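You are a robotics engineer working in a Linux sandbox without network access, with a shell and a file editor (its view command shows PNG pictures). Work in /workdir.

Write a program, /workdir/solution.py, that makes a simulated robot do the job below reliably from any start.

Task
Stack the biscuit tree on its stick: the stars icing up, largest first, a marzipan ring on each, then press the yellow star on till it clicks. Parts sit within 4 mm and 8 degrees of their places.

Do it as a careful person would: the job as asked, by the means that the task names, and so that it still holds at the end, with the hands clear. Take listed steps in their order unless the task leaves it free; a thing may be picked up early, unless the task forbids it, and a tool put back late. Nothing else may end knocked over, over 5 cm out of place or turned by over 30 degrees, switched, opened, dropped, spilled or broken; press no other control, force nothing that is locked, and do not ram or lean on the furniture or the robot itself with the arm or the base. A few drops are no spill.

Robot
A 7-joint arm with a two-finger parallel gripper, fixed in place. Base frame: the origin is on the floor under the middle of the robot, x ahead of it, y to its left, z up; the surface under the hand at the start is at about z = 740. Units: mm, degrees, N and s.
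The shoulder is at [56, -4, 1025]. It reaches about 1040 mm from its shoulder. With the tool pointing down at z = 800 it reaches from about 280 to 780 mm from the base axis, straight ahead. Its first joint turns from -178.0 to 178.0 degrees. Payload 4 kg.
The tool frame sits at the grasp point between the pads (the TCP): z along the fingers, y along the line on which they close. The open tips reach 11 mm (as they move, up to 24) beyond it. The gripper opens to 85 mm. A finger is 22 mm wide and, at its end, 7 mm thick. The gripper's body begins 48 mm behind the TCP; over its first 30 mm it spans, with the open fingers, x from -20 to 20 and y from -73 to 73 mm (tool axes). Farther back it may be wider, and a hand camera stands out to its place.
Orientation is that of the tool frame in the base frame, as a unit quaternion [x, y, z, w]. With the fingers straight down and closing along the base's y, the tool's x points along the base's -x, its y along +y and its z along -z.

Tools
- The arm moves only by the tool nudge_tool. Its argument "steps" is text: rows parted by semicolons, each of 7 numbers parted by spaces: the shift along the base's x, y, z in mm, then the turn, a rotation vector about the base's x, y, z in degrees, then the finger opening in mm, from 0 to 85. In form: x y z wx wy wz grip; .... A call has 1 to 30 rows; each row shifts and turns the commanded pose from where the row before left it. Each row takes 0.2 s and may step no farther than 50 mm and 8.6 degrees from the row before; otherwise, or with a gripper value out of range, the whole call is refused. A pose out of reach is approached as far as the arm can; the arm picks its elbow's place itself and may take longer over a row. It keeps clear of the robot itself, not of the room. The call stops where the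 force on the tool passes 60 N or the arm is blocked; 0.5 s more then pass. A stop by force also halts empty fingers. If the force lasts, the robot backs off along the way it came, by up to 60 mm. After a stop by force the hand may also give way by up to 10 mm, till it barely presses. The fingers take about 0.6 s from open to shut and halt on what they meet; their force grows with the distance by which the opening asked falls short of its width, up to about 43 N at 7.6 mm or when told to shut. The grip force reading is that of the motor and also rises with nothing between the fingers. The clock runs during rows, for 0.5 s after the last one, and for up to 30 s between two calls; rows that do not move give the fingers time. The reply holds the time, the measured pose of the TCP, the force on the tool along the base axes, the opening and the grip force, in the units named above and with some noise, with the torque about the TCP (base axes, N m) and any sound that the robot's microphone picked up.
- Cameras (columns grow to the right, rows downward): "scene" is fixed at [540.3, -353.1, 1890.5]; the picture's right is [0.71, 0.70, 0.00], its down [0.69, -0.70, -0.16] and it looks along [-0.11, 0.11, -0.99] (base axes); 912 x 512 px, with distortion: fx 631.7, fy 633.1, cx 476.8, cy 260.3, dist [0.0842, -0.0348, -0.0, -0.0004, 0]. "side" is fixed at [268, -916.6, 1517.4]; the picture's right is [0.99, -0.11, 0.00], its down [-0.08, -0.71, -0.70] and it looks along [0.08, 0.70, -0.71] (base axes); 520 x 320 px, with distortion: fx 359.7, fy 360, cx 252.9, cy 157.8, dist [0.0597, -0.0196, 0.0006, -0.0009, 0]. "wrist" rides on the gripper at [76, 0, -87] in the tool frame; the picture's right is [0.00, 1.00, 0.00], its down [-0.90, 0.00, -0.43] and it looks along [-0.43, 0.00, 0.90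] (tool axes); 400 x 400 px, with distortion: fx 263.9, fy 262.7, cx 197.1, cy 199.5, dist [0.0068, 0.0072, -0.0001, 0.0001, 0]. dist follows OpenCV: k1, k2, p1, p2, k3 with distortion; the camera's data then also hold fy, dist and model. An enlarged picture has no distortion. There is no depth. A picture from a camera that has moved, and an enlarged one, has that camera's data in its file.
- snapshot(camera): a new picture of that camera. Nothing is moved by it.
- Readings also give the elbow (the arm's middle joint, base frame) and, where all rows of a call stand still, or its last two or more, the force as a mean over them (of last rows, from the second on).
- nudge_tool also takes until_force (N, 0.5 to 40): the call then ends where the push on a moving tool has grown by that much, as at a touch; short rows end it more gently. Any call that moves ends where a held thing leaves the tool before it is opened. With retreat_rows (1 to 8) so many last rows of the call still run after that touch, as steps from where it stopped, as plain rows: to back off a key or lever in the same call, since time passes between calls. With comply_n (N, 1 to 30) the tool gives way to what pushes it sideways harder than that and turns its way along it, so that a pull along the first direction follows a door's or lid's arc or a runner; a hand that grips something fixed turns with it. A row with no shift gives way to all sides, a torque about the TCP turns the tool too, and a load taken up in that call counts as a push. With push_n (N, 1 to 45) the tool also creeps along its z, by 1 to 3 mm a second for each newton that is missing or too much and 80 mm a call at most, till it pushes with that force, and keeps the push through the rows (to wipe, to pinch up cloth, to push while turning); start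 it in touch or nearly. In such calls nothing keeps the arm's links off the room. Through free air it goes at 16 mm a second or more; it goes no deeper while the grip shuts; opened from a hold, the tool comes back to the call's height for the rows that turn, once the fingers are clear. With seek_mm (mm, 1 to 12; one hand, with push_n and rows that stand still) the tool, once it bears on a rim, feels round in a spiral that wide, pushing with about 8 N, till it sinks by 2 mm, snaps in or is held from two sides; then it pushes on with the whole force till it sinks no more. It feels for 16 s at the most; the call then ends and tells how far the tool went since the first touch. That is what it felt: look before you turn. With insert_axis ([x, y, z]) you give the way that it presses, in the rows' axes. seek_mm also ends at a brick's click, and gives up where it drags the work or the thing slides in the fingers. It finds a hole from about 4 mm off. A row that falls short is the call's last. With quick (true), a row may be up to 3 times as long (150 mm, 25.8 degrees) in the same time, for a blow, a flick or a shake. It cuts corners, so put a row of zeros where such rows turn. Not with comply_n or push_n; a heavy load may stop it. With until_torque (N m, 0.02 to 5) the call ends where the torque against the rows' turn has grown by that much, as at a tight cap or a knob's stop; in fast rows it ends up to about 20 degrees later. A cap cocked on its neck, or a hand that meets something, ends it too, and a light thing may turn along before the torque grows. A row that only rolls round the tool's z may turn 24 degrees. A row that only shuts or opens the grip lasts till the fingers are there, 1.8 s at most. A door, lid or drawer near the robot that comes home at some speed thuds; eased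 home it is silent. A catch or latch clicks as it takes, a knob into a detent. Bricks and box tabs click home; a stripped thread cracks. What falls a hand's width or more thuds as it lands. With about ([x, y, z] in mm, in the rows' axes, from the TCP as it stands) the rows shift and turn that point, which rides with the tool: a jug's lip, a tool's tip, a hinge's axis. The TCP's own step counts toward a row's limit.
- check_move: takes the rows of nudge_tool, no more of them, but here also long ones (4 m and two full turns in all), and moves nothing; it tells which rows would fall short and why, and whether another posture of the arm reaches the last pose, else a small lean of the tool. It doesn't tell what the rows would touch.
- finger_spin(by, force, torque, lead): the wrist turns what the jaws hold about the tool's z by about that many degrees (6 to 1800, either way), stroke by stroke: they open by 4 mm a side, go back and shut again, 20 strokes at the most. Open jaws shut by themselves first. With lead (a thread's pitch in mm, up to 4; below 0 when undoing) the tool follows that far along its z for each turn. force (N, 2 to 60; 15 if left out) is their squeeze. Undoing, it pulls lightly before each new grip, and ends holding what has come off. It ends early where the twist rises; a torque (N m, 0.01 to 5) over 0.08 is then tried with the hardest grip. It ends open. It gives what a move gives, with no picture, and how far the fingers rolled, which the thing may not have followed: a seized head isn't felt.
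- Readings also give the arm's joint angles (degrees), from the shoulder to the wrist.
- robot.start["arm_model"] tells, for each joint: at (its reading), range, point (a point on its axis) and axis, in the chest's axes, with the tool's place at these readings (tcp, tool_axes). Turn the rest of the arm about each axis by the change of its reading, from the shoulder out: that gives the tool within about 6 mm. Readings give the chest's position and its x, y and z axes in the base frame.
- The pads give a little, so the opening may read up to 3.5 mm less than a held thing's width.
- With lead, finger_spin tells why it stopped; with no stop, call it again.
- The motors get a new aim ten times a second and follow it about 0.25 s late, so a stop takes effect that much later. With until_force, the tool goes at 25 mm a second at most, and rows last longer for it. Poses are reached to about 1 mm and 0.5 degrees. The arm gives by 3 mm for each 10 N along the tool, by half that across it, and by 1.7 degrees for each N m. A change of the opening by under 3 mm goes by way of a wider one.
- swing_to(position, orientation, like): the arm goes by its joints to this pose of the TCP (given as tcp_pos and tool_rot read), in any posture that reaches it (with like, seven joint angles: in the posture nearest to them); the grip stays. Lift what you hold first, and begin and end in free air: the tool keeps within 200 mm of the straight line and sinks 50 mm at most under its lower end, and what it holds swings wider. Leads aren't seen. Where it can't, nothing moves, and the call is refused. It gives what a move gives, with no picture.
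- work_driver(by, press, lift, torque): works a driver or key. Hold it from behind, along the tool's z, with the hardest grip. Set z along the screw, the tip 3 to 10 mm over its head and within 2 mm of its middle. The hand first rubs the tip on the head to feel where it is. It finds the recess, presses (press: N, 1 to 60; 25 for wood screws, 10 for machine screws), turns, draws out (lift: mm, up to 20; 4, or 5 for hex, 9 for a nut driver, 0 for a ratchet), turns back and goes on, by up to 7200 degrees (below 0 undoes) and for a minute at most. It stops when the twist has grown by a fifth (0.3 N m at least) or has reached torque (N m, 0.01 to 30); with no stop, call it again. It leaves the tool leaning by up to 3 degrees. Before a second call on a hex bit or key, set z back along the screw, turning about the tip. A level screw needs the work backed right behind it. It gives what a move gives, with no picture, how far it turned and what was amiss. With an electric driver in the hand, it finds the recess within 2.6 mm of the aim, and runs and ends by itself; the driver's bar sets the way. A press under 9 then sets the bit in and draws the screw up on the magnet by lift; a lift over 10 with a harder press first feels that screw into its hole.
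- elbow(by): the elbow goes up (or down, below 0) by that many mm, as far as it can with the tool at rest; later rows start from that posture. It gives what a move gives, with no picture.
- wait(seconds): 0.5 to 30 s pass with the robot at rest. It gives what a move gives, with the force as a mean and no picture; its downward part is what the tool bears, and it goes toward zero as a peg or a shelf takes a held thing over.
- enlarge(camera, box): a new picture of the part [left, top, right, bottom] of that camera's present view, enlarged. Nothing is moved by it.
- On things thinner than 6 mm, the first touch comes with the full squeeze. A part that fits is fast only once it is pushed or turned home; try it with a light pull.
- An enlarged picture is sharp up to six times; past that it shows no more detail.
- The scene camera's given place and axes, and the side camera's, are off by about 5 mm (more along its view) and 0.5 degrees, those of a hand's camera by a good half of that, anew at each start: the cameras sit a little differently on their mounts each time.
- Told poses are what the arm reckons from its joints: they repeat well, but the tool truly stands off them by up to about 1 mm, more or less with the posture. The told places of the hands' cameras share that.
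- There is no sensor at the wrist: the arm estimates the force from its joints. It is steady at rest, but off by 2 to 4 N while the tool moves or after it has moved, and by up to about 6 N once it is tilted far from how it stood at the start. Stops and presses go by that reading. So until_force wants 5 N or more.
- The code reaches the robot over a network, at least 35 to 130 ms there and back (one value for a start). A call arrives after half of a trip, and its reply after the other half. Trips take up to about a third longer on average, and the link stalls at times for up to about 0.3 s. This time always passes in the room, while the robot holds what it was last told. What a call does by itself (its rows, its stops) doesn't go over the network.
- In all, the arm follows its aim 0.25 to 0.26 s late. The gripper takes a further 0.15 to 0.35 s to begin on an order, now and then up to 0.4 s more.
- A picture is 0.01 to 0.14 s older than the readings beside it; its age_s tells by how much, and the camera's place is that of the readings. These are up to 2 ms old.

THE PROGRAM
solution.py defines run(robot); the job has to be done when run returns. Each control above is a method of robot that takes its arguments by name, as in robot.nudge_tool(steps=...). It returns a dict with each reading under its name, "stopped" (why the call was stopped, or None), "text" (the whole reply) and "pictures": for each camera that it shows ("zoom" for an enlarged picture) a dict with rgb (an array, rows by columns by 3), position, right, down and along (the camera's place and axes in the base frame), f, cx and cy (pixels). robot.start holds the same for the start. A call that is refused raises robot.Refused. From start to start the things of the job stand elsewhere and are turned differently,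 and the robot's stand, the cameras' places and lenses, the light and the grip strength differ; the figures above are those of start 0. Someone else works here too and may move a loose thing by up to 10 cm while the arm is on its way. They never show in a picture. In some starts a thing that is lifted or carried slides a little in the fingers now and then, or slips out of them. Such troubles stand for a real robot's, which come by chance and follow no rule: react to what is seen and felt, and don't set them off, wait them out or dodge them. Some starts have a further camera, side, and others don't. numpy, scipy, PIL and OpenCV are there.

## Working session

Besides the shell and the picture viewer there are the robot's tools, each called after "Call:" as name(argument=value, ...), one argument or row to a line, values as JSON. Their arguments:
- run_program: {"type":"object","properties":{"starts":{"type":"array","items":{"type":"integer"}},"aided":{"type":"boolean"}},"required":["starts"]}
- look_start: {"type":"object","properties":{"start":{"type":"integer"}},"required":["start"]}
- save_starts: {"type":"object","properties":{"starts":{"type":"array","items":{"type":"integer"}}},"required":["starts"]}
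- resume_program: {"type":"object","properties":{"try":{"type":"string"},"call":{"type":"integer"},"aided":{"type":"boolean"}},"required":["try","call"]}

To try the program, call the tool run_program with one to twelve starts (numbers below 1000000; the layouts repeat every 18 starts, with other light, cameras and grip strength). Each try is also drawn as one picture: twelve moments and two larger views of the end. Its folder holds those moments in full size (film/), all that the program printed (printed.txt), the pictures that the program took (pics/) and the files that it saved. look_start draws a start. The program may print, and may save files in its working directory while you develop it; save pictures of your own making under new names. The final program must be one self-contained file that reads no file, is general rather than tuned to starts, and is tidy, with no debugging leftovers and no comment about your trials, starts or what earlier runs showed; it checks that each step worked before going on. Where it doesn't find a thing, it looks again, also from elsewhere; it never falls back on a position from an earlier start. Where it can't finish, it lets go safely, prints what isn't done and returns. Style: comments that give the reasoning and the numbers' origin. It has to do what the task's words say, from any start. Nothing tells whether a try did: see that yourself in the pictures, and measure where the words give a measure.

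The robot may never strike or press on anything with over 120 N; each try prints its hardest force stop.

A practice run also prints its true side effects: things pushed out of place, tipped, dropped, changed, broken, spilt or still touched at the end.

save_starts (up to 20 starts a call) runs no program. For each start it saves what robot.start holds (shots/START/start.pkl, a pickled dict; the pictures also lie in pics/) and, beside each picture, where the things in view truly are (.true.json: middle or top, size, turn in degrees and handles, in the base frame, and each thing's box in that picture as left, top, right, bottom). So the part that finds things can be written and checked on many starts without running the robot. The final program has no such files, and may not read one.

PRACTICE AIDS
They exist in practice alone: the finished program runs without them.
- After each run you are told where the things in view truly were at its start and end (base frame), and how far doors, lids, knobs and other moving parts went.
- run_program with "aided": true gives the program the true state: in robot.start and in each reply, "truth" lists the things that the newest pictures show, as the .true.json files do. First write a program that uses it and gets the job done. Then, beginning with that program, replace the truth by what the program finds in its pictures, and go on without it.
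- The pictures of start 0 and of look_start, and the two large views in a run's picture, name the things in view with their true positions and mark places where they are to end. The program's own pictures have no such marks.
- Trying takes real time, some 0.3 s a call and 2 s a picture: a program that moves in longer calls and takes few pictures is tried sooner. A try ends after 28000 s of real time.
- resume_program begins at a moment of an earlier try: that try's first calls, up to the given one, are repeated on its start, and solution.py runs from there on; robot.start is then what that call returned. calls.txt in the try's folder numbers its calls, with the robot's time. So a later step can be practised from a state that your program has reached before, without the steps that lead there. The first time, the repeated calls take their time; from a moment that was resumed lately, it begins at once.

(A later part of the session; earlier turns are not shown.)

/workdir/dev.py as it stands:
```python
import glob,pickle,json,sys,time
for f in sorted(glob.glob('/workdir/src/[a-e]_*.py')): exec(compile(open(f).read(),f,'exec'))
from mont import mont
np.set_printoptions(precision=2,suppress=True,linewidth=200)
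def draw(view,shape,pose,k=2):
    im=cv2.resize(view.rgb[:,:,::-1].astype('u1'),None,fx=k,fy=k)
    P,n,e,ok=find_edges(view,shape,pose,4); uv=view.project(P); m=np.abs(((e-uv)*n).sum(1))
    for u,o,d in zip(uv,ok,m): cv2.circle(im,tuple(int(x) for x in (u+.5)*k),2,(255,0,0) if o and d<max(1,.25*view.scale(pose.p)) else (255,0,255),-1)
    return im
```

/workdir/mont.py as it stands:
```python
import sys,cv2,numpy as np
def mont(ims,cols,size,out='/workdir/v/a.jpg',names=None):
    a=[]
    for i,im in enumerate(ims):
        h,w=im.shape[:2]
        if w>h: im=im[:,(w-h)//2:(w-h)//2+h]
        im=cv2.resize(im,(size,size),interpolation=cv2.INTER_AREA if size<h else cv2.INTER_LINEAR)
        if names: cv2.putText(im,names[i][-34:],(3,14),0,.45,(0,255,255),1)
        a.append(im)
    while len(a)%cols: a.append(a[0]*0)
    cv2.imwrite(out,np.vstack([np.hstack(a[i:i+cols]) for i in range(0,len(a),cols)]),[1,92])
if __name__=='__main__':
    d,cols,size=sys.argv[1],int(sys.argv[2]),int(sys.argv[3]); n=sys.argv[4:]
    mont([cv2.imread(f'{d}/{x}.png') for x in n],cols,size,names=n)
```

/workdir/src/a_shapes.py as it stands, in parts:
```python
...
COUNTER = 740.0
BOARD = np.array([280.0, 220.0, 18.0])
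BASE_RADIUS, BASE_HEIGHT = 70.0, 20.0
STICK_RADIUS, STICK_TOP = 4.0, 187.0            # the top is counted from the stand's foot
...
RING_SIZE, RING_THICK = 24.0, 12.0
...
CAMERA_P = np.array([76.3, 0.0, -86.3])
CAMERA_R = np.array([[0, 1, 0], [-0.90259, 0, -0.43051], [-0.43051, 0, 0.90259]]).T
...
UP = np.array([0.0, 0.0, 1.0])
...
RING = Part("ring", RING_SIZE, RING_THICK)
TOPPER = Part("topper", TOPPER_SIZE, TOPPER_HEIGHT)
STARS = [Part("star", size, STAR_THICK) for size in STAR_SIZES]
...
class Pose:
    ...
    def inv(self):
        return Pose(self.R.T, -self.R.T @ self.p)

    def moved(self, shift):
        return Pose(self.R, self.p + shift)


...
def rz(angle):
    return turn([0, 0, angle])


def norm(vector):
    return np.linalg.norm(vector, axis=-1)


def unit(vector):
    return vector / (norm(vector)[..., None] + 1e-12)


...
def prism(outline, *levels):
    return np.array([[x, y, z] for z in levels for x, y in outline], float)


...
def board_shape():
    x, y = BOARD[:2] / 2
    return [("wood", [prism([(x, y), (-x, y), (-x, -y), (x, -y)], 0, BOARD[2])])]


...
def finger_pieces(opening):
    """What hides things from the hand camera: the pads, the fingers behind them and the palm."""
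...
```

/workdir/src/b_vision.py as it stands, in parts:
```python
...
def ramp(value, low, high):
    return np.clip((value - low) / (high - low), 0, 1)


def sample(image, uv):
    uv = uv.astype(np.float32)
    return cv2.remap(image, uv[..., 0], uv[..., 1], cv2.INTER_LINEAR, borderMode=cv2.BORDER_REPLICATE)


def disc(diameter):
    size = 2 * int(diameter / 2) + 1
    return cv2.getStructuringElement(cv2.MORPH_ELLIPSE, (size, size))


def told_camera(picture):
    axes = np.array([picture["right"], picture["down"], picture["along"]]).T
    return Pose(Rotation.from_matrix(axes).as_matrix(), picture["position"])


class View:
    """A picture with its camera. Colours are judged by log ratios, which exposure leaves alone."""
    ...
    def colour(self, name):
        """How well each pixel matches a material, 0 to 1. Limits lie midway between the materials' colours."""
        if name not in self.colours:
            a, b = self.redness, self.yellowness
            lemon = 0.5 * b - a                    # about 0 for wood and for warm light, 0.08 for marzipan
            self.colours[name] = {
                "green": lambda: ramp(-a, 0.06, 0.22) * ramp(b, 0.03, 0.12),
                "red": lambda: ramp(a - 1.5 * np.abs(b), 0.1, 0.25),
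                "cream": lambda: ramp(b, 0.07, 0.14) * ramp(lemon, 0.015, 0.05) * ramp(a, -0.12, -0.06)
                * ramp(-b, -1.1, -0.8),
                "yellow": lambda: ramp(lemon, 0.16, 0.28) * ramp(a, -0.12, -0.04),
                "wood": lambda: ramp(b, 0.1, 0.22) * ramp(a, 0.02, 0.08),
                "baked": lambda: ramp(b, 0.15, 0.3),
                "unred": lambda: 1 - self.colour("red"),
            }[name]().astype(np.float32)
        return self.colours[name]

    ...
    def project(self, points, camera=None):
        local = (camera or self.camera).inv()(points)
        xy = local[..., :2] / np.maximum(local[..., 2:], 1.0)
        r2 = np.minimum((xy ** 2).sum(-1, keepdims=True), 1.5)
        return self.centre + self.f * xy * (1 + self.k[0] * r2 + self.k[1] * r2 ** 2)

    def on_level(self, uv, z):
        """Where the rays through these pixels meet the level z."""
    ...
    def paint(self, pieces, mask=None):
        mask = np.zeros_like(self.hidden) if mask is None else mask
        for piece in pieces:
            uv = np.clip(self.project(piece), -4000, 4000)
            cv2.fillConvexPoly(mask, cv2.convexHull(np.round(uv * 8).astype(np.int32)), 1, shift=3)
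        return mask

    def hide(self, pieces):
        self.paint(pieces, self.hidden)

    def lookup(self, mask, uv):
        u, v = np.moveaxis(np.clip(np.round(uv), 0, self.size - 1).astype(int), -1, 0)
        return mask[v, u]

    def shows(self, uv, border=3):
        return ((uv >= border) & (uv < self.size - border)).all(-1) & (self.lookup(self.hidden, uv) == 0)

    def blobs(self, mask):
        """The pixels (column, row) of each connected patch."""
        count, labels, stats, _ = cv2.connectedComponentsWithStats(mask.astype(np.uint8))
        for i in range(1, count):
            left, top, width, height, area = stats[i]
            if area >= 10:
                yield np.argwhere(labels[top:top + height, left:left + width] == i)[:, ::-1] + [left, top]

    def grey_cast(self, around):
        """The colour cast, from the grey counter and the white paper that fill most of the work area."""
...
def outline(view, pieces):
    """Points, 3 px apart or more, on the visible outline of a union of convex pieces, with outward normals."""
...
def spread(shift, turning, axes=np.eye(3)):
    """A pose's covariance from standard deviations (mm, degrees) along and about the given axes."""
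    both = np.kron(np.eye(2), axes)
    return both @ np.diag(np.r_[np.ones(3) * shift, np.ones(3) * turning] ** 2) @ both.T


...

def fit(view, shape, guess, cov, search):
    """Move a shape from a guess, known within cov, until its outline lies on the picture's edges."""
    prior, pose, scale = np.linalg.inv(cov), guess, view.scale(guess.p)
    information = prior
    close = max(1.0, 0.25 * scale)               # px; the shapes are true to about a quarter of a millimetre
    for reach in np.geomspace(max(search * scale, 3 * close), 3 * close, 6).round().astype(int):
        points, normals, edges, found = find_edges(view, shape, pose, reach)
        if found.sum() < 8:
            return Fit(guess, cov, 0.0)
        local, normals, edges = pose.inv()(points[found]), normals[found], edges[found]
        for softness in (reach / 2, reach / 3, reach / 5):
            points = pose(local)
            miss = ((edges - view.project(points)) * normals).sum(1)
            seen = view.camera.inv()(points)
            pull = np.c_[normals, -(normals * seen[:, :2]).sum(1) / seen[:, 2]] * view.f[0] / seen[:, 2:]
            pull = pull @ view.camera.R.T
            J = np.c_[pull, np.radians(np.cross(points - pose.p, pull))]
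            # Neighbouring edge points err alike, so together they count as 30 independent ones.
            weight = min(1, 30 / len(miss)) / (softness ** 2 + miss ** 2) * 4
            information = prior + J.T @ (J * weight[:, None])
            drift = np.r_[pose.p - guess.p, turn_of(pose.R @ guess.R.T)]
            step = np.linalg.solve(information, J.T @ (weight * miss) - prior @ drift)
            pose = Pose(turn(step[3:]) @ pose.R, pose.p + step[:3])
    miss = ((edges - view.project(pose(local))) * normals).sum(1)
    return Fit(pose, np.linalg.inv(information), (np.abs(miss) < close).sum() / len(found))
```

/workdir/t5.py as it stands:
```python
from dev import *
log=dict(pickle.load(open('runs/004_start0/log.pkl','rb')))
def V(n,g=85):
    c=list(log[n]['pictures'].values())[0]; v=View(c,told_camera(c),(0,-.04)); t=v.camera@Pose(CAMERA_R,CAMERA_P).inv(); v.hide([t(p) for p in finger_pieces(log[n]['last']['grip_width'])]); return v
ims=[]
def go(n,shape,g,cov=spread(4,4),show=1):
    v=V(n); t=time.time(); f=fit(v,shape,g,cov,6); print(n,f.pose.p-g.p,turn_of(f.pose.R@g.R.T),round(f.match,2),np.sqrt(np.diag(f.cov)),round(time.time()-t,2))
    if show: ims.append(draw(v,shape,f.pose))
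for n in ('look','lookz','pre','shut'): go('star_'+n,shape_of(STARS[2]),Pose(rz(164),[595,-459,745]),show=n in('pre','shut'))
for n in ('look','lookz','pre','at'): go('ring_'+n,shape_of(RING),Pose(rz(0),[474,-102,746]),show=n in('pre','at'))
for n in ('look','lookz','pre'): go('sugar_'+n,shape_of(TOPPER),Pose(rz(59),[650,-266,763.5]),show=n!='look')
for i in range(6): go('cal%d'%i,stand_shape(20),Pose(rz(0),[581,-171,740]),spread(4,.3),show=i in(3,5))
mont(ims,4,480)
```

View /workdir/v/a.jpg

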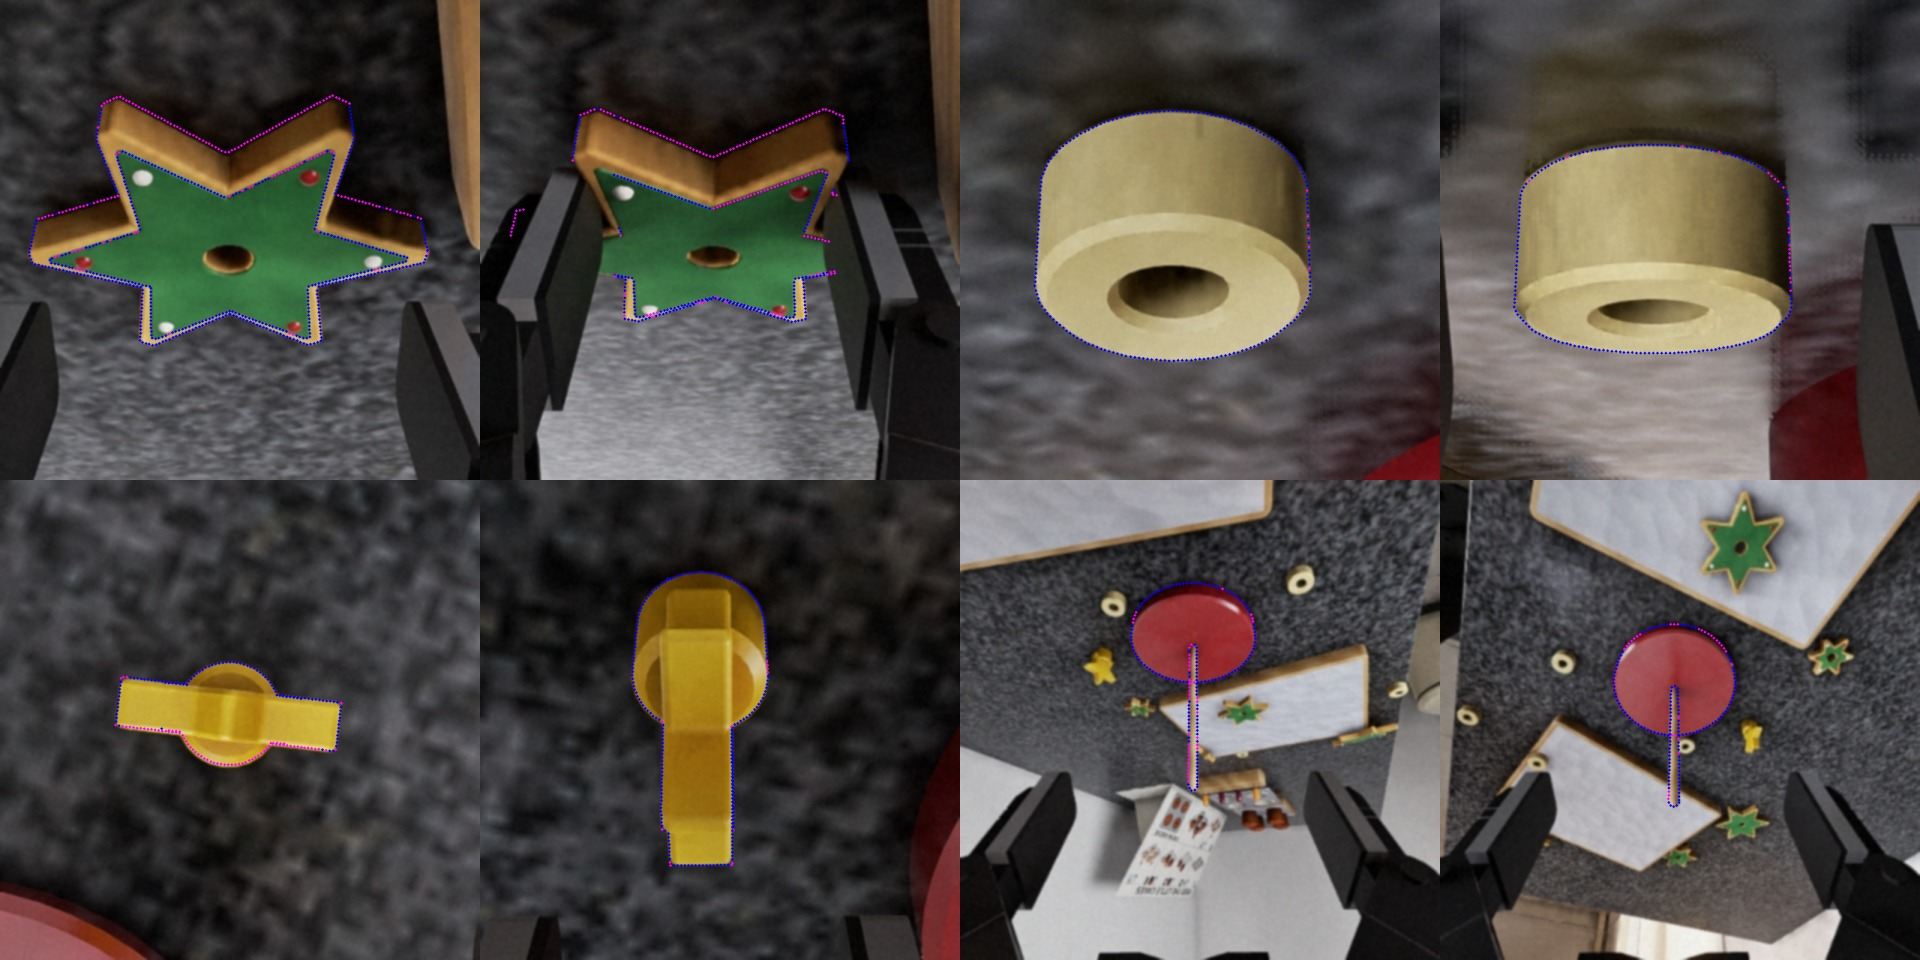

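```bash
cd /workdir; python3 - <<'EOF'
s=open('src/b_vision.py').read()
s=s.replace('''def fit(view, shape, guess, cov, search):
    """Move a shape from a guess, known within cov, until its outline lies on the picture's edges."""
    prior, pose, scale = np.linalg.inv(cov), guess, view.scale(guess.p)
    information = prior
''','''def centred(view, shape, pose, search):
    """Slide a shape across the view, by up to search mm, to where it best covers its colour."""
    colour, pieces = shape[0]
    scale = view.scale(pose.p)
    reach = int(min(search * scale, 150)) + 1
    inside = view.paint([pose(piece) for piece in pieces])
    template = 2 * inside.astype(np.float32) - cv2.dilate(inside, disc(min(6 * scale, 30) + 2))
    evidence = np.pad((view.colour(colour) - 0.5) * (view.hidden == 0), reach)
    score = cv2.matchTemplate(evidence, template, cv2.TM_CCORR)
    offsets = np.moveaxis(np.indices(score.shape)[::-1], 0, -1) - reach
    shift = offsets.reshape(-1, 2)[(score - 0.1 * norm(offsets)).argmax()]
    return pose.moved(view.camera.R[:, :2] @ shift / scale)


def fit(view, shape, guess, cov, search, slack=2.5):
    """Move a shape from a guess, known within cov, until its outline lies on the picture's edges.

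    The guess may be search mm off across the view; once centred, its outline may be slack mm off."""
    prior, scale = np.linalg.inv(cov), view.scale(guess.p)
    pose, information = centred(view, shape, guess, search) if search else guess, prior
''')
s=s.replace("np.geomspace(max(search * scale, 3 * close), 3 * close, 6)","np.geomspace(np.clip(slack * scale, 3 * close, 60), 3 * close, 7)")
s=s.replace('''                "unred":''','''                "paper": lambda: ramp(-np.hypot(a, b), -0.24, -0.12),
                "unred":''')
open('src/b_vision.py','w').write(s)
s=open('src/a_shapes.py').read()
s=s.replace('''    x, y = BOARD[:2] / 2
    return [("wood", [prism([(x, y), (-x, y), (-x, -y), (x, -y)], 0, BOARD[2])])]''','''    x, y = BOARD[:2] / 2 - BOARD_RIM
    return [("paper", [prism([(x, y), (-x, y), (-x, -y), (x, -y)], BOARD[2])])]''').replace("BASE_RADIUS, BASE_HEIGHT =","BOARD_RIM = 6.0                                 # the wood that shows around the paper\nBASE_RADIUS, BASE_HEIGHT =",1)
open('src/a_shapes.py','w').write(s)
EOF
cat > src/c_finding.py <<'EOF'


# ---------------------------------------------------------------------------------------------- finding things
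class Thing:
    """A loose part and where it was last seen. To the hand it is an upright cylinder to keep out of."""

    def __init__(self, part, p, top):
        self.part, self.p, self.top = part, p, top
        self.failures = 0


def extent(view, pixels, z):
    """A patch laid on the level z: its middle, area, and the variances and axes of its filled outline."""
    corner = pixels.min(0) - 1
    mask = np.zeros((pixels.max(0) - corner + 2)[::-1], np.uint8)
    mask[tuple((pixels - corner).T[::-1])] = 1
    mask = cv2.resize(mask, None, fx=3, fy=3, interpolation=cv2.INTER_NEAREST)
    contour = max(cv2.findContours(mask, cv2.RETR_EXTERNAL, cv2.CHAIN_APPROX_NONE)[0], key=len)[:, 0]
    points = view.on_level((contour - 1) / 3 + corner, z)
    origin = points.mean(0)
    m = cv2.moments((points - origin)[:, :2].astype(np.float32))
    area = max(m["m00"], 1e-6)
    variances, axes = np.linalg.eigh(np.array([[m["mu20"], m["mu11"]], [m["mu11"], m["mu02"]]]) / area)
    return origin + [m["m10"] / area, m["m01"] / area, 0], area, np.maximum(variances, 1e-6), axes


def star_size(variance):
    """The size of the star whose icing has this variance along its longest axis (from the icing's outline)."""
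    return np.sqrt(variance) / 0.167


def nearest_star(size):
    return min(STARS, key=lambda star: abs(star.size - size))


def off_boards(boards, p):
    """How far a place is outside the nearest board's edge; below 0 on a board."""
    return min([(np.abs(board.inv()(p)[:2]) - BOARD[:2] / 2).max() for board in boards] + [1e3])


def patches(view, kind):
    """The patches of a picture that have a kind of part's colour."""
    scale = view.scale(view.on_level(view.size / 2, COUNTER))
    green = cv2.morphologyEx((view.colour("green") > 0.5).astype(np.uint8), cv2.MORPH_OPEN, np.ones((2, 2)))
    if kind == "star":
        return view.blobs((view.colour("green") > 0.5) & (cv2.dilate(green, disc(5)) > 0))
    # Where icing blurs into biscuit, or yellow into grey, the mixture looks like another material.
    free = cv2.dilate(green, disc(8 * scale + 3)) == 0
    yellow = ((view.colour("yellow") > 0.5) & free & (view.rgb[..., 0] > 70)).astype(np.uint8)
    if kind == "topper":
        return view.blobs(yellow)
    free &= cv2.dilate(cv2.erode(yellow, disc(3 * scale + 2)), disc(12 * scale + 5)) == 0
    return view.blobs((view.colour("cream") > 0.5) & free & (view.rgb[..., 0] > 60))


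def sightings(view, boards):
    """The loose parts that a wide picture shows whole."""
    seen = []
    margin = cv2.dilate(view.hidden, disc(5))
    for kind in ("star", "ring", "topper"):
        for pixels in patches(view, kind):
            if not view.shows(pixels).all() or view.lookup(margin, pixels).any():
                continue
            p, area, variances, _ = extent(view, pixels, COUNTER + 20)
            short, long = 4 * np.sqrt(variances)             # the axes of the ellipse with those variances
            size = star_size(variances[1])
            if kind == "star" and 36 < size < 122 and area > 250:
                part = nearest_star(size)
            elif kind == "ring" and 18 < long < 38 and short > 9 and area > max(170, 0.55 * short * long):
                part = RING
            elif kind == "topper" and 22 < long < 70 and area > 250:
                part = TOPPER
            else:
                continue
            # Beyond the arm's reach nothing belongs to the job, and a glancing view places things badly.
            if norm(p[:2]) > 1080 or unit(view.camera.p - p)[2] < 0.6:
                continue
            edge = off_boards(boards, p)
            floor = COUNTER + BOARD[2] * (edge < 0)
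            p = extent(view, pixels, floor + (part.height if kind == "star" else part.height / 2))[0]
            top = floor + max(part.height, RING_SIZE if kind == "ring" else 0)      # a ring may stand on its rim
            if kind == "star" and -5 < edge < part.size / 2 + 5:
                top = COUNTER + 48                                                  # it may lean on the board
            seen.append(Thing(part, np.r_[p[:2], floor + part.height / 2], top))
    return seen


def find_stand(view):
    """The red patch that is as large and as round as the stand's base."""
    for pixels in sorted(view.blobs(view.colour("red") > 0.5), key=len, reverse=True)[:6]:
        points = view.on_level(pixels, COUNTER + BASE_HEIGHT)[:, :2].astype(np.float32)
        centre, radius = cv2.minEnclosingCircle(points)
        if abs(radius - BASE_RADIUS) < 10 and cv2.contourArea(cv2.convexHull(points)) > 0.8 * np.pi * radius ** 2:
            return Pose(p=[*centre, COUNTER])
    return None


def fit_board(view, guess):
    return fit(view, board_shape(), guess, spread([8, 8, 0.3], [0.05, 0.05, 2]), 0, slack=16)


def find_boards(view, around):
    """Boards are found by their wooden rims on a top-down map of 4 mm cells, then fitted by their paper."""
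    cell, half = 4.0, 190
    grid = np.mgrid[-half:half + 1, -half:half + 1, 0:1].reshape(3, 2 * half + 1, -1).T * cell
    grid += [*around[:2], COUNTER + BOARD[2]]
    wood = sample(view.colour("wood"), view.project(grid))
    patch = np.mgrid[-50:51, -50:51, 0:1].reshape(3, 101, 101).T * cell
    best, best_yaw = np.zeros_like(wood), np.zeros_like(wood)
    for yaw in range(0, 180, 2):
        edge = (np.abs(patch @ rz(yaw))[..., :2] - BOARD[:2] / 2).max(-1) + BOARD_RIM / 2
        rim, beside = np.abs(edge) < 4, (np.abs(edge) > 8) & (np.abs(edge) < 18)
        score = cv2.filter2D(wood, -1, rim / rim.sum() - beside / beside.sum())
        best_yaw[score > best], best = yaw, np.maximum(best, score)
    boards = []
    while best.max() > 0.2:
        i = np.unravel_index(best.argmax(), best.shape)
        found = fit_board(view, Pose(rz(best_yaw[i]), grid[i] - BOARD[2] * UP))
        if found.match > 0.55:
            boards.append(found.pose)
        best[norm(grid - grid[i]) < BOARD[1]] = 0
    return boards
EOF
cat > t6.py <<'EOF'
from dev import *
import os
ims=[]
for s in sorted(int(x) for x in os.listdir('shots')):
    d=pickle.load(open(f'shots/{s}/start.pkl','rb')); T=json.load(open(f'shots/{s}/pics/000_scene.true.json'))['things']
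    S=np.array([t for t in T if t['name']=='tree stand'][0]['centre']); S[2]=740
    c=d['pictures']['scene']; v=View(c,told_camera(c)); st=find_stand(v)
    if st is None: print(s,'no stand'); continue
    v=View(c,told_camera(c).moved(S-st.p),v.grey_cast(st.p)); t0=time.time(); B=find_boards(v,S); t0=time.time()-t0
    o=[s,(S-st.p)[:2].round(),len(B),[round(float(fit_board(v,b).match),2) for b in B]]
    for cam in ('scene','wrist'):
        if cam=='wrist':
            c=d['pictures']['wrist']; v=View(c,told_camera(c)); t=v.camera@Pose(CAMERA_R,CAMERA_P).inv(); v=View(c,v.camera,v.grey_cast(v.on_level([200,120],740))); v.hide([t(p) for p in finger_pieces(85)])
            if s in(4,8,12,14): ims.append(draw(v,board_shape(),max([fit_board(v,b) for b in B],key=lambda f:-np.linalg.det(f.cov)).pose))
        seen=sightings(v,B); errs=[]
        for t in T:
            k={'m':'ring','st':'star','su':'topper'}.get(t['name'][:2],'ring' if t['name'][0]=='m' else None)
            if not k: continue
            m=[x for x in seen if x.part.kind==k and norm(x.p[:2]-t['centre'][:2])<25]
            if not m:
                if v.shows(v.project(np.array(t['centre'])+np.array([[1,1,0],[1,-1,0],[-1,1,0],[-1,-1,0]])*t['size'][0]/2)).all() and unit(v.camera.p-t['centre'])[2]>.62: o.append(f"MISS {cam} {k}{t['centre'][:2]}")
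                continue
            seen.remove(m[0]); errs.append(norm(m[0].p[:2]-t['centre'][:2]))
            if k=='star' and m[0].part.size!=t['size'][0]: o.append(f"{cam} size {t['size'][0]}->{m[0].part.size}")
        o+=[round(max(errs+[0]),1)]+[f'FALSE {cam} {x.part.kind}{x.p[:2].round()}' for x in seen]
    print(*o)
mont(ims,4,480)
EOF
python3 t6.py; cp v/a.jpg v/b.jpg; python3 t5.py | cut -c1-70 | grep -E 'ring|sugar'
```

```text
0 [ 9. 14.] 3 [0.66, 0.6, 0.59] scene size 78.0->68 scene size 68.0->58 scene size 58.0->48 6.2 MISS wrist star[693.0, 188.0] MISS wrist ring[861.0, 36.0] wrist size 78.0->68 MISS wrist star[858.0, -54.0] 14.6
1 [6. 5.] 1 [0.7] scene size 98.0->88 scene size 88.0->78 scene size 78.0->68 scene size 68.0->58 scene size 58.0->48 8.9 wrist size 58.0->48 8.2
2 [-5.  4.] 2 [0.65, 0.51] scene size 108.0->98 scene size 98.0->88 scene size 88.0->78 scene size 78.0->68 scene size 68.0->58 MISS scene ring[511.0, -301.0] scene size 58.0->48 MISS scene star[768.0, -24.0] MISS scene topper[220.0, -257.0] 6.2 wrist size 108.0->98 9.6
3 [2. 4.] 0 [] scene size 78.0->68 scene size 68.0->58 scene size 58.0->48 16.9 FALSE scene ring[1023.  148.] wrist size 98.0->88 MISS wrist ring[672.0, -224.0] wrist size 58.0->48 18.3
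4 [13.  9.] 1 [0.57] scene size 98.0->88 scene size 88.0->78 scene size 78.0->68 scene size 68.0->58 scene size 58.0->48 MISS scene star[608.0, 58.0] 7.4 MISS wrist ring[791.0, -124.0] 17.1 FALSE wrist ring[ 816. -121.]
5 [9. 1.] 1 [0.7] scene size 108.0->98 scene size 98.0->88 scene size 88.0->78 scene size 78.0->68 scene size 68.0->58 scene size 58.0->48 MISS scene star[592.0, 3.0] 11.2 MISS wrist ring[755.0, 176.0] 2.2
6 [  5. -17.] 0 [] scene size 98.0->88 scene size 88.0->78 scene size 68.0->58 scene size 58.0->48 MISS scene star[843.0, -197.0] 8.1 FALSE scene ring[1062.   29.] wrist size 98.0->108 MISS wrist ring[723.0, -243.0] wrist size 68.0->58 wrist size 58.0->48 9.7 FALSE wrist ring[ 421. -542.]
7 [-5. -1.] 0 [] scene size 108.0->98 scene size 98.0->88 scene size 88.0->78 scene size 78.0->68 scene size 68.0->58 scene size 58.0->48 MISS scene star[721.0, -252.0] 14.3 wrist size 108.0->98 wrist size 78.0->68 22.1 FALSE wrist ring[837. -54.]
8 [ 1. -4.] 2 [0.73, 0.58] scene size 98.0->88 scene size 88.0->78 scene size 78.0->68 scene size 68.0->58 scene size 58.0->48 MISS scene star[526.0, 72.0] 9.3 wrist size 88.0->78 wrist size 68.0->58 MISS wrist ring[504.0, -200.0] 15.4
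9 [-4.  6.] 2 [0.78, 0.65] scene size 88.0->78 scene size 78.0->68 scene size 68.0->58 scene size 58.0->48 MISS scene topper[402.0, -175.0] 6.9 wrist size 78.0->68 11.2
10 [9. 6.] 5 [0.59, 0.72, 0.55, 0.59, 0.67] scene size 88.0->78 scene size 78.0->68 scene size 68.0->58 scene size 58.0->48 MISS scene topper[30.0, -430.0] 8.6 10.3 FALSE wrist ring[ 837. -126.]
11 [-6.  7.] 1 [0.64] scene size 108.0->78 scene size 98.0->88 scene size 88.0->78 scene size 78.0->68 scene size 68.0->58 scene size 58.0->48 MISS scene star[441.0, -150.0] MISS scene topper[361.0, -416.0] 19.8 5.3
12 [12.  9.] 1 [0.62] scene size 88.0->78 scene size 78.0->68 scene size 58.0->48 MISS scene star[846.0, 13.0] MISS scene ring[177.0, -330.0] 7.4 wrist size 78.0->68 wrist size 58.0->48 MISS wrist star[846.0, 13.0] 16.3 FALSE wrist ring[ 765. -242.]
13 [-5.  3.] 2 [0.68, 0.54] scene size 98.0->88 scene size 88.0->78 scene size 78.0->68 scene size 68.0->58 scene size 58.0->48 5.6 wrist size 98.0->88 wrist size 68.0->58 19.9
ring_look [-4.44  3.84 -6.78] [ 0.23  0.84 -3.15] 0.75 [1.26 0.35 2.57
ring_lookz [3.97 1.69 6.5 ] [-0.06 -0.72  0.01] 0.73 [0.2  0.06 0.4  0
ring_pre [-3.42  4.37  1.89] [0.53 0.03 2.34] 0.94 [0.06 0.24 0.16 0.3
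ring_at [-3.02  4.1   2.  ] [ 1.29  0.36 -1.8 ] 0.86 [0.06 0.26 0.1  0
sugar_look [1.61 2.19 2.89] [-1.51 -0.9   0.25] 0.94 [0.11 0.14 2.23 0
sugar_lookz [ 2.07  1.97 -1.52] [-0.18  0.19  0.14] 0.6 [0.03 0.03 0.5
sugar_pre [ 0.3  -5.42  3.56] [ 1.26 -0.93  0.46] 0.95 [0.11 0.17 0.21Traceback (most recent call last):
  File "/workdir/t6.py", line 14, in <module>
    if s in(4,8,12,14): ims.append(draw(v,board_shape(),max([fit_board(v,b) for b in B],key=lambda f:-np.linalg.det(f.cov)).pose))
                                                        ~~~^^^^^^^^^^^^^^^^^^^^^^^^^^^^^^^^^^^^^^^^^^^^^^^^^^^^^^^^^^^^^^^^
ValueError: max() iterable argument is empty
```

View /workdir/v/b.jpg

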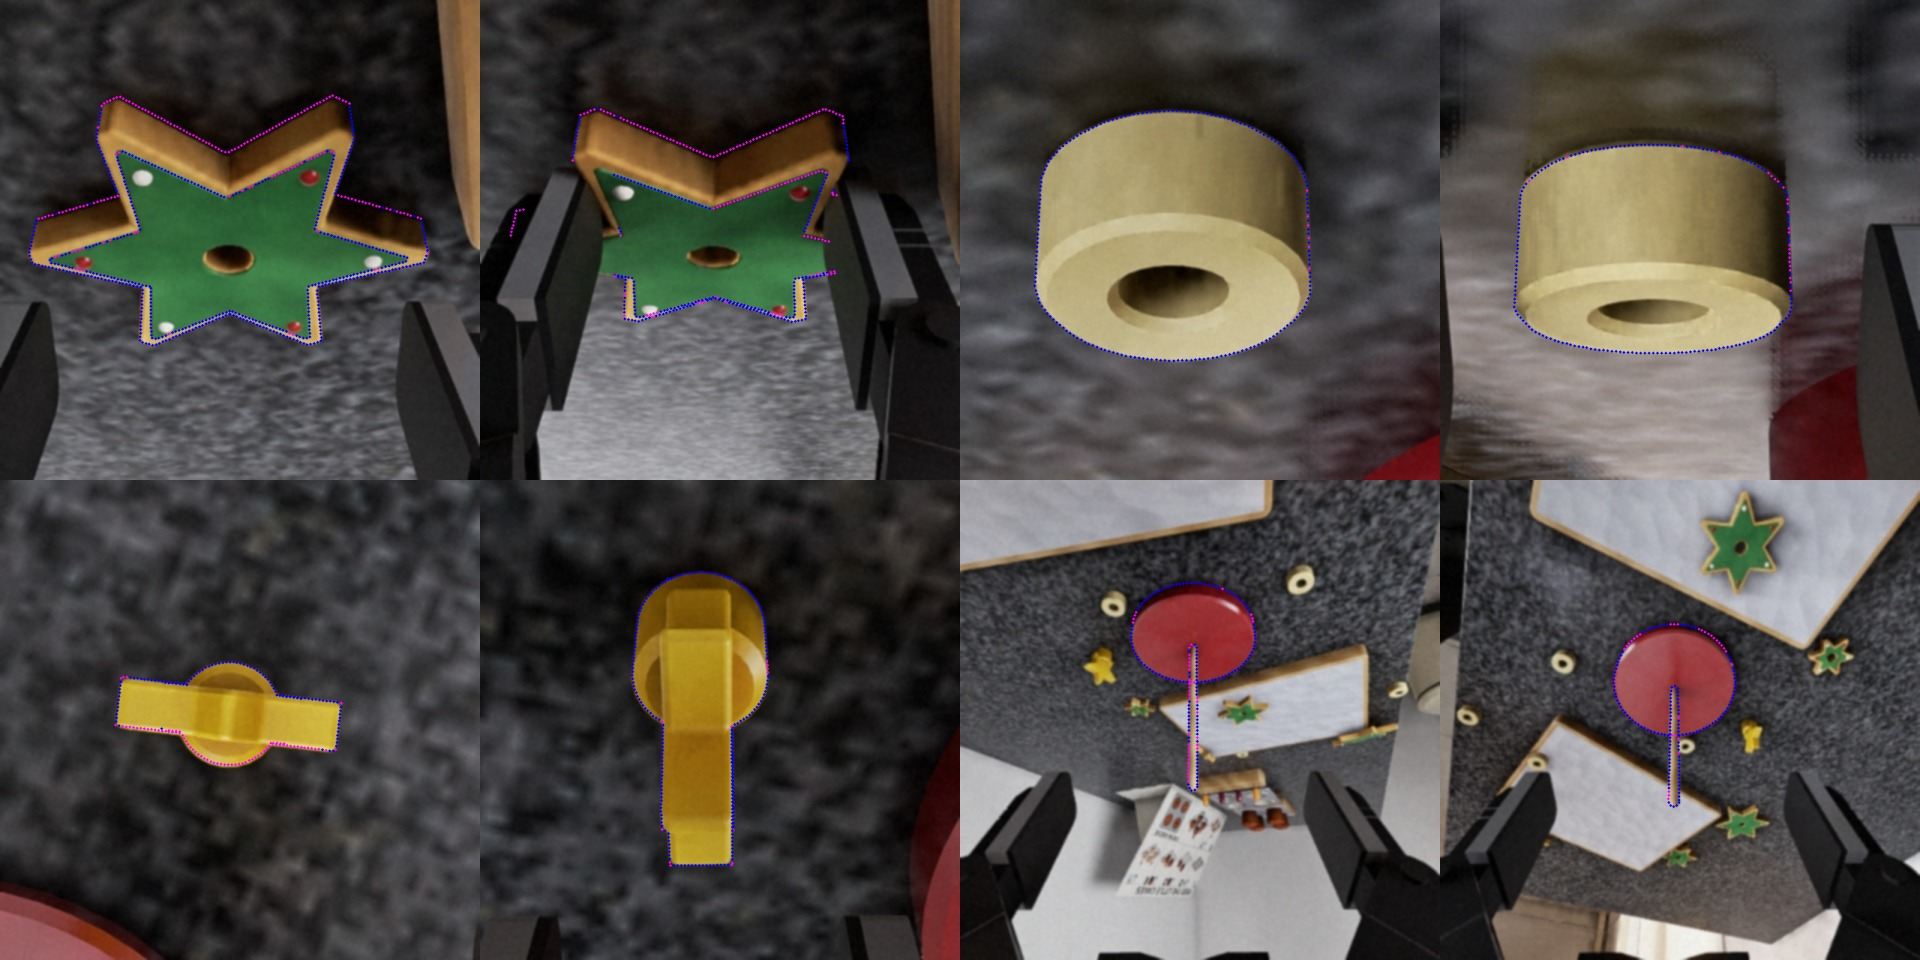

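```bash
cd /workdir && ls && wc -l src/*.py && cat src/a_shapes.py
```

```text
dev.py
lib0.py
mont.py
pics
runs
shots
solution.py
src
start0
t1.py
t2.py
t3.py
t4.py
t5.py
t6.py
v
  170 src/a_shapes.py
  217 src/b_vision.py
  122 src/c_finding.py
  509 total
"""Stack the biscuit tree: seven stars, largest first, a marzipan ring on each, then the yellow star.

Every part is found in the overview, measured with the hand camera by fitting its outline, taken with the
hand leaning so that the stick can pass the gripper's body, measured again in the fingers, threaded, lowered
to its seat and looked at there. Units are mm, degrees and N. A pose is a rotation R and a position p.
"""
from collections import namedtuple
from functools import lru_cache

import cv2
import numpy as np
from scipy.optimize import least_squares
from scipy.spatial.transform import Rotation

# ---------------------------------------------------------------------------------------------- sizes
# The things' sizes are measured from enlarged pictures; the counter's height is the given one.
COUNTER = 740.0
BOARD = np.array([280.0, 220.0, 18.0])
BOARD_RIM = 6.0                                 # the wood that shows around the paper
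BASE_RADIUS, BASE_HEIGHT = 70.0, 20.0
STICK_RADIUS, STICK_TOP = 4.0, 187.0            # the top is counted from the stand's foot
STAR_SIZES = (108, 98, 88, 78, 68, 58, 48)      # from point to point
STAR_THICK = 10.0
RING_SIZE, RING_THICK = 24.0, 12.0
TOPPER_SIZE, TOPPER_HEIGHT = 41.0, 47.0         # "topper" is the yellow star
TOPPER_PLATE, TOPPER_SOCKET = 9.0, 20.0
TOPPER_SEAT = 175.5                             # its foot above the stand's foot once it is home

# The hand camera's nominal mount, from its data sheet: 25.5 degrees towards the fingers.
CAMERA_P = np.array([76.3, 0.0, -86.3])
CAMERA_R = np.array([[0, 1, 0], [-0.90259, 0, -0.43051], [-0.43051, 0, 0.90259]]).T
PAD_HALF, FULL_OPEN = 11.0, 85.0
UP = np.array([0.0, 0.0, 1.0])

Part = namedtuple("Part", "kind size height")
RING = Part("ring", RING_SIZE, RING_THICK)
TOPPER = Part("topper", TOPPER_SIZE, TOPPER_HEIGHT)
STARS = [Part("star", size, STAR_THICK) for size in STAR_SIZES]
TREE = [part for star in STARS for part in (star, RING)] + [TOPPER]


# ---------------------------------------------------------------------------------------------- poses
class Pose:
    def __init__(self, R=np.eye(3), p=(0, 0, 0)):
        self.R, self.p = np.array(R, float), np.array(p, float)

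    def __matmul__(self, other):
        return Pose(self.R @ other.R, self.R @ other.p + self.p)

    def __call__(self, points):
        return np.asarray(points) @ self.R.T + self.p

    def inv(self):
        return Pose(self.R.T, -self.R.T @ self.p)

    def moved(self, shift):
        return Pose(self.R, self.p + shift)


def turn(vector):
    return Rotation.from_rotvec(np.array(vector, float), degrees=True).as_matrix()


def turn_of(R):
    return Rotation.from_matrix(R).as_rotvec(degrees=True)


def rx(angle):
    return turn([angle, 0, 0])


def ry(angle):
    return turn([0, angle, 0])


def rz(angle):
    return turn([0, 0, angle])


def norm(vector):
    return np.linalg.norm(vector, axis=-1)


def unit(vector):
    return vector / (norm(vector)[..., None] + 1e-12)


def wrap(angle):
    return (angle + 180) % 360 - 180


def bearing(vector):
    return np.degrees(np.arctan2(vector[..., 1], vector[..., 0]))


def angle_between(a, b):
    return np.degrees(np.arctan2(norm(np.cross(a, b)), a @ b))


def tipping(a, b):
    """The least rotation that takes direction a to direction b."""
    return turn(unit(np.cross(a, b)) * angle_between(a, b))


# ---------------------------------------------------------------------------------------------- shapes
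# A shape is a list of (colour, convex pieces); what is fitted is the outline of each colour's pieces.
def lathe(profile, sides=32):
    a = np.arange(sides) * 2 * np.pi / sides
    return np.vstack([np.c_[r * np.cos(a), r * np.sin(a), np.full(sides, z)] for r, z in profile])


def prism(outline, *levels):
    return np.array([[x, y, z] for z in levels for x, y in outline], float)


def star_flank(size):
    """The two ends of one side of the point that lies along +x: its notch, and its 4 mm wide blunt tip."""
    notch = 0.267 * size
    return np.array([notch * 0.866, notch * 0.5]), np.array([size / 2, 2.0])


@lru_cache(None)
def shape_of(part):
    if part.kind == "ring":
        return [("cream", [lathe([(11, -6), (11.95, -5), (11.95, 5), (11, 6)])])]
    if part.kind == "topper":
        point = prism([(0, 0), (8.7, 6.3), (21, 1.8), (21, -1.8), (8.7, -6.3)], -4.5, 4.5)
        plate = [point @ (rx(90) @ rz(90 + 72 * i)).T + [0, 0, 2.5] for i in range(5)]
        return [("yellow", plate + [lathe([(9, -23.5), (10, -22.5), (10, -9), (8.5, -7.5)])])]
    (nx, ny), (tx, ty) = star_flank(part.size)
    point = prism([(0, 0), (nx, ny), (tx, ty), (tx, -ty), (nx, -ny)], -4.8, 4.8)
    icing = 0.9 * prism([(0, 0), (nx, ny), (tx, 0.8), (tx, -0.8), (nx, -ny)], 0) + [0, 0, 5.4]
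    return [("green", [icing @ rz(60 * i).T for i in range(6)]),
            ("baked", [point @ rz(60 * i).T for i in range(6)])]


def stand_shape(filled):
    """The red base, and the stick from the height up to which it is filled."""
    base = lathe([(68.5, 0), (BASE_RADIUS, 1.5), (BASE_RADIUS, BASE_HEIGHT - 2), (68, BASE_HEIGHT)], 72)
    stick = lathe([(STICK_RADIUS, filled), (STICK_RADIUS, STICK_TOP - 3), (2, STICK_TOP)], 16)
    return [("red", [base]), ("wood", [stick])]


def board_shape():
    x, y = BOARD[:2] / 2 - BOARD_RIM
    return [("paper", [prism([(x, y), (-x, y), (-x, -y), (x, -y)], BOARD[2])])]


def tip_reach(opening):
    """How far the fingertips stand beyond the TCP. They swing on 57 mm links: 11 mm open, 24 mm shut."""
    return np.sqrt(57.15 ** 2 - (opening / 2 - 4.9) ** 2) - 33.0 + opening / FULL_OPEN


def pad_piece(side, opening):
    """One finger pad in the tool frame: 22 x 38 x 6.5 mm with rounded front corners."""
    tip, a = tip_reach(opening), np.linspace(0, np.pi / 2, 6)
    corner = [(PAD_HALF - 3 + 3 * np.cos(t), tip - 3 + 3 * np.sin(t)) for t in a] + [(PAD_HALF, tip - 38)]
    return np.array([[s * x, side * (opening / 2 + y), z] for x, z in corner for s in (1, -1) for y in (0, 6.5)])


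def finger_pieces(opening):
    """What hides things from the hand camera: the pads, the fingers behind them and the palm."""
    tip, half = tip_reach(opening), opening / 2
    pieces = [prism([(20, 45), (20, -45), (-20, -45), (-20, 45)], -48, -60)]
    for s in (1, -1):
        pieces += [pad_piece(s, opening),
                   prism([(x, s * (half + y)) for x in (8, -8) for y in (6, 13)], tip - 6, tip - 38),
                   np.vstack([prism([(x, s * (half + y)) for x in (18, -18) for y in (0, 28)], tip - 38),
                              prism([(x, s * y) for x in (20, -20) for y in (half * 0.5 + 3, half + 36)], -60)])]
    return pieces
```

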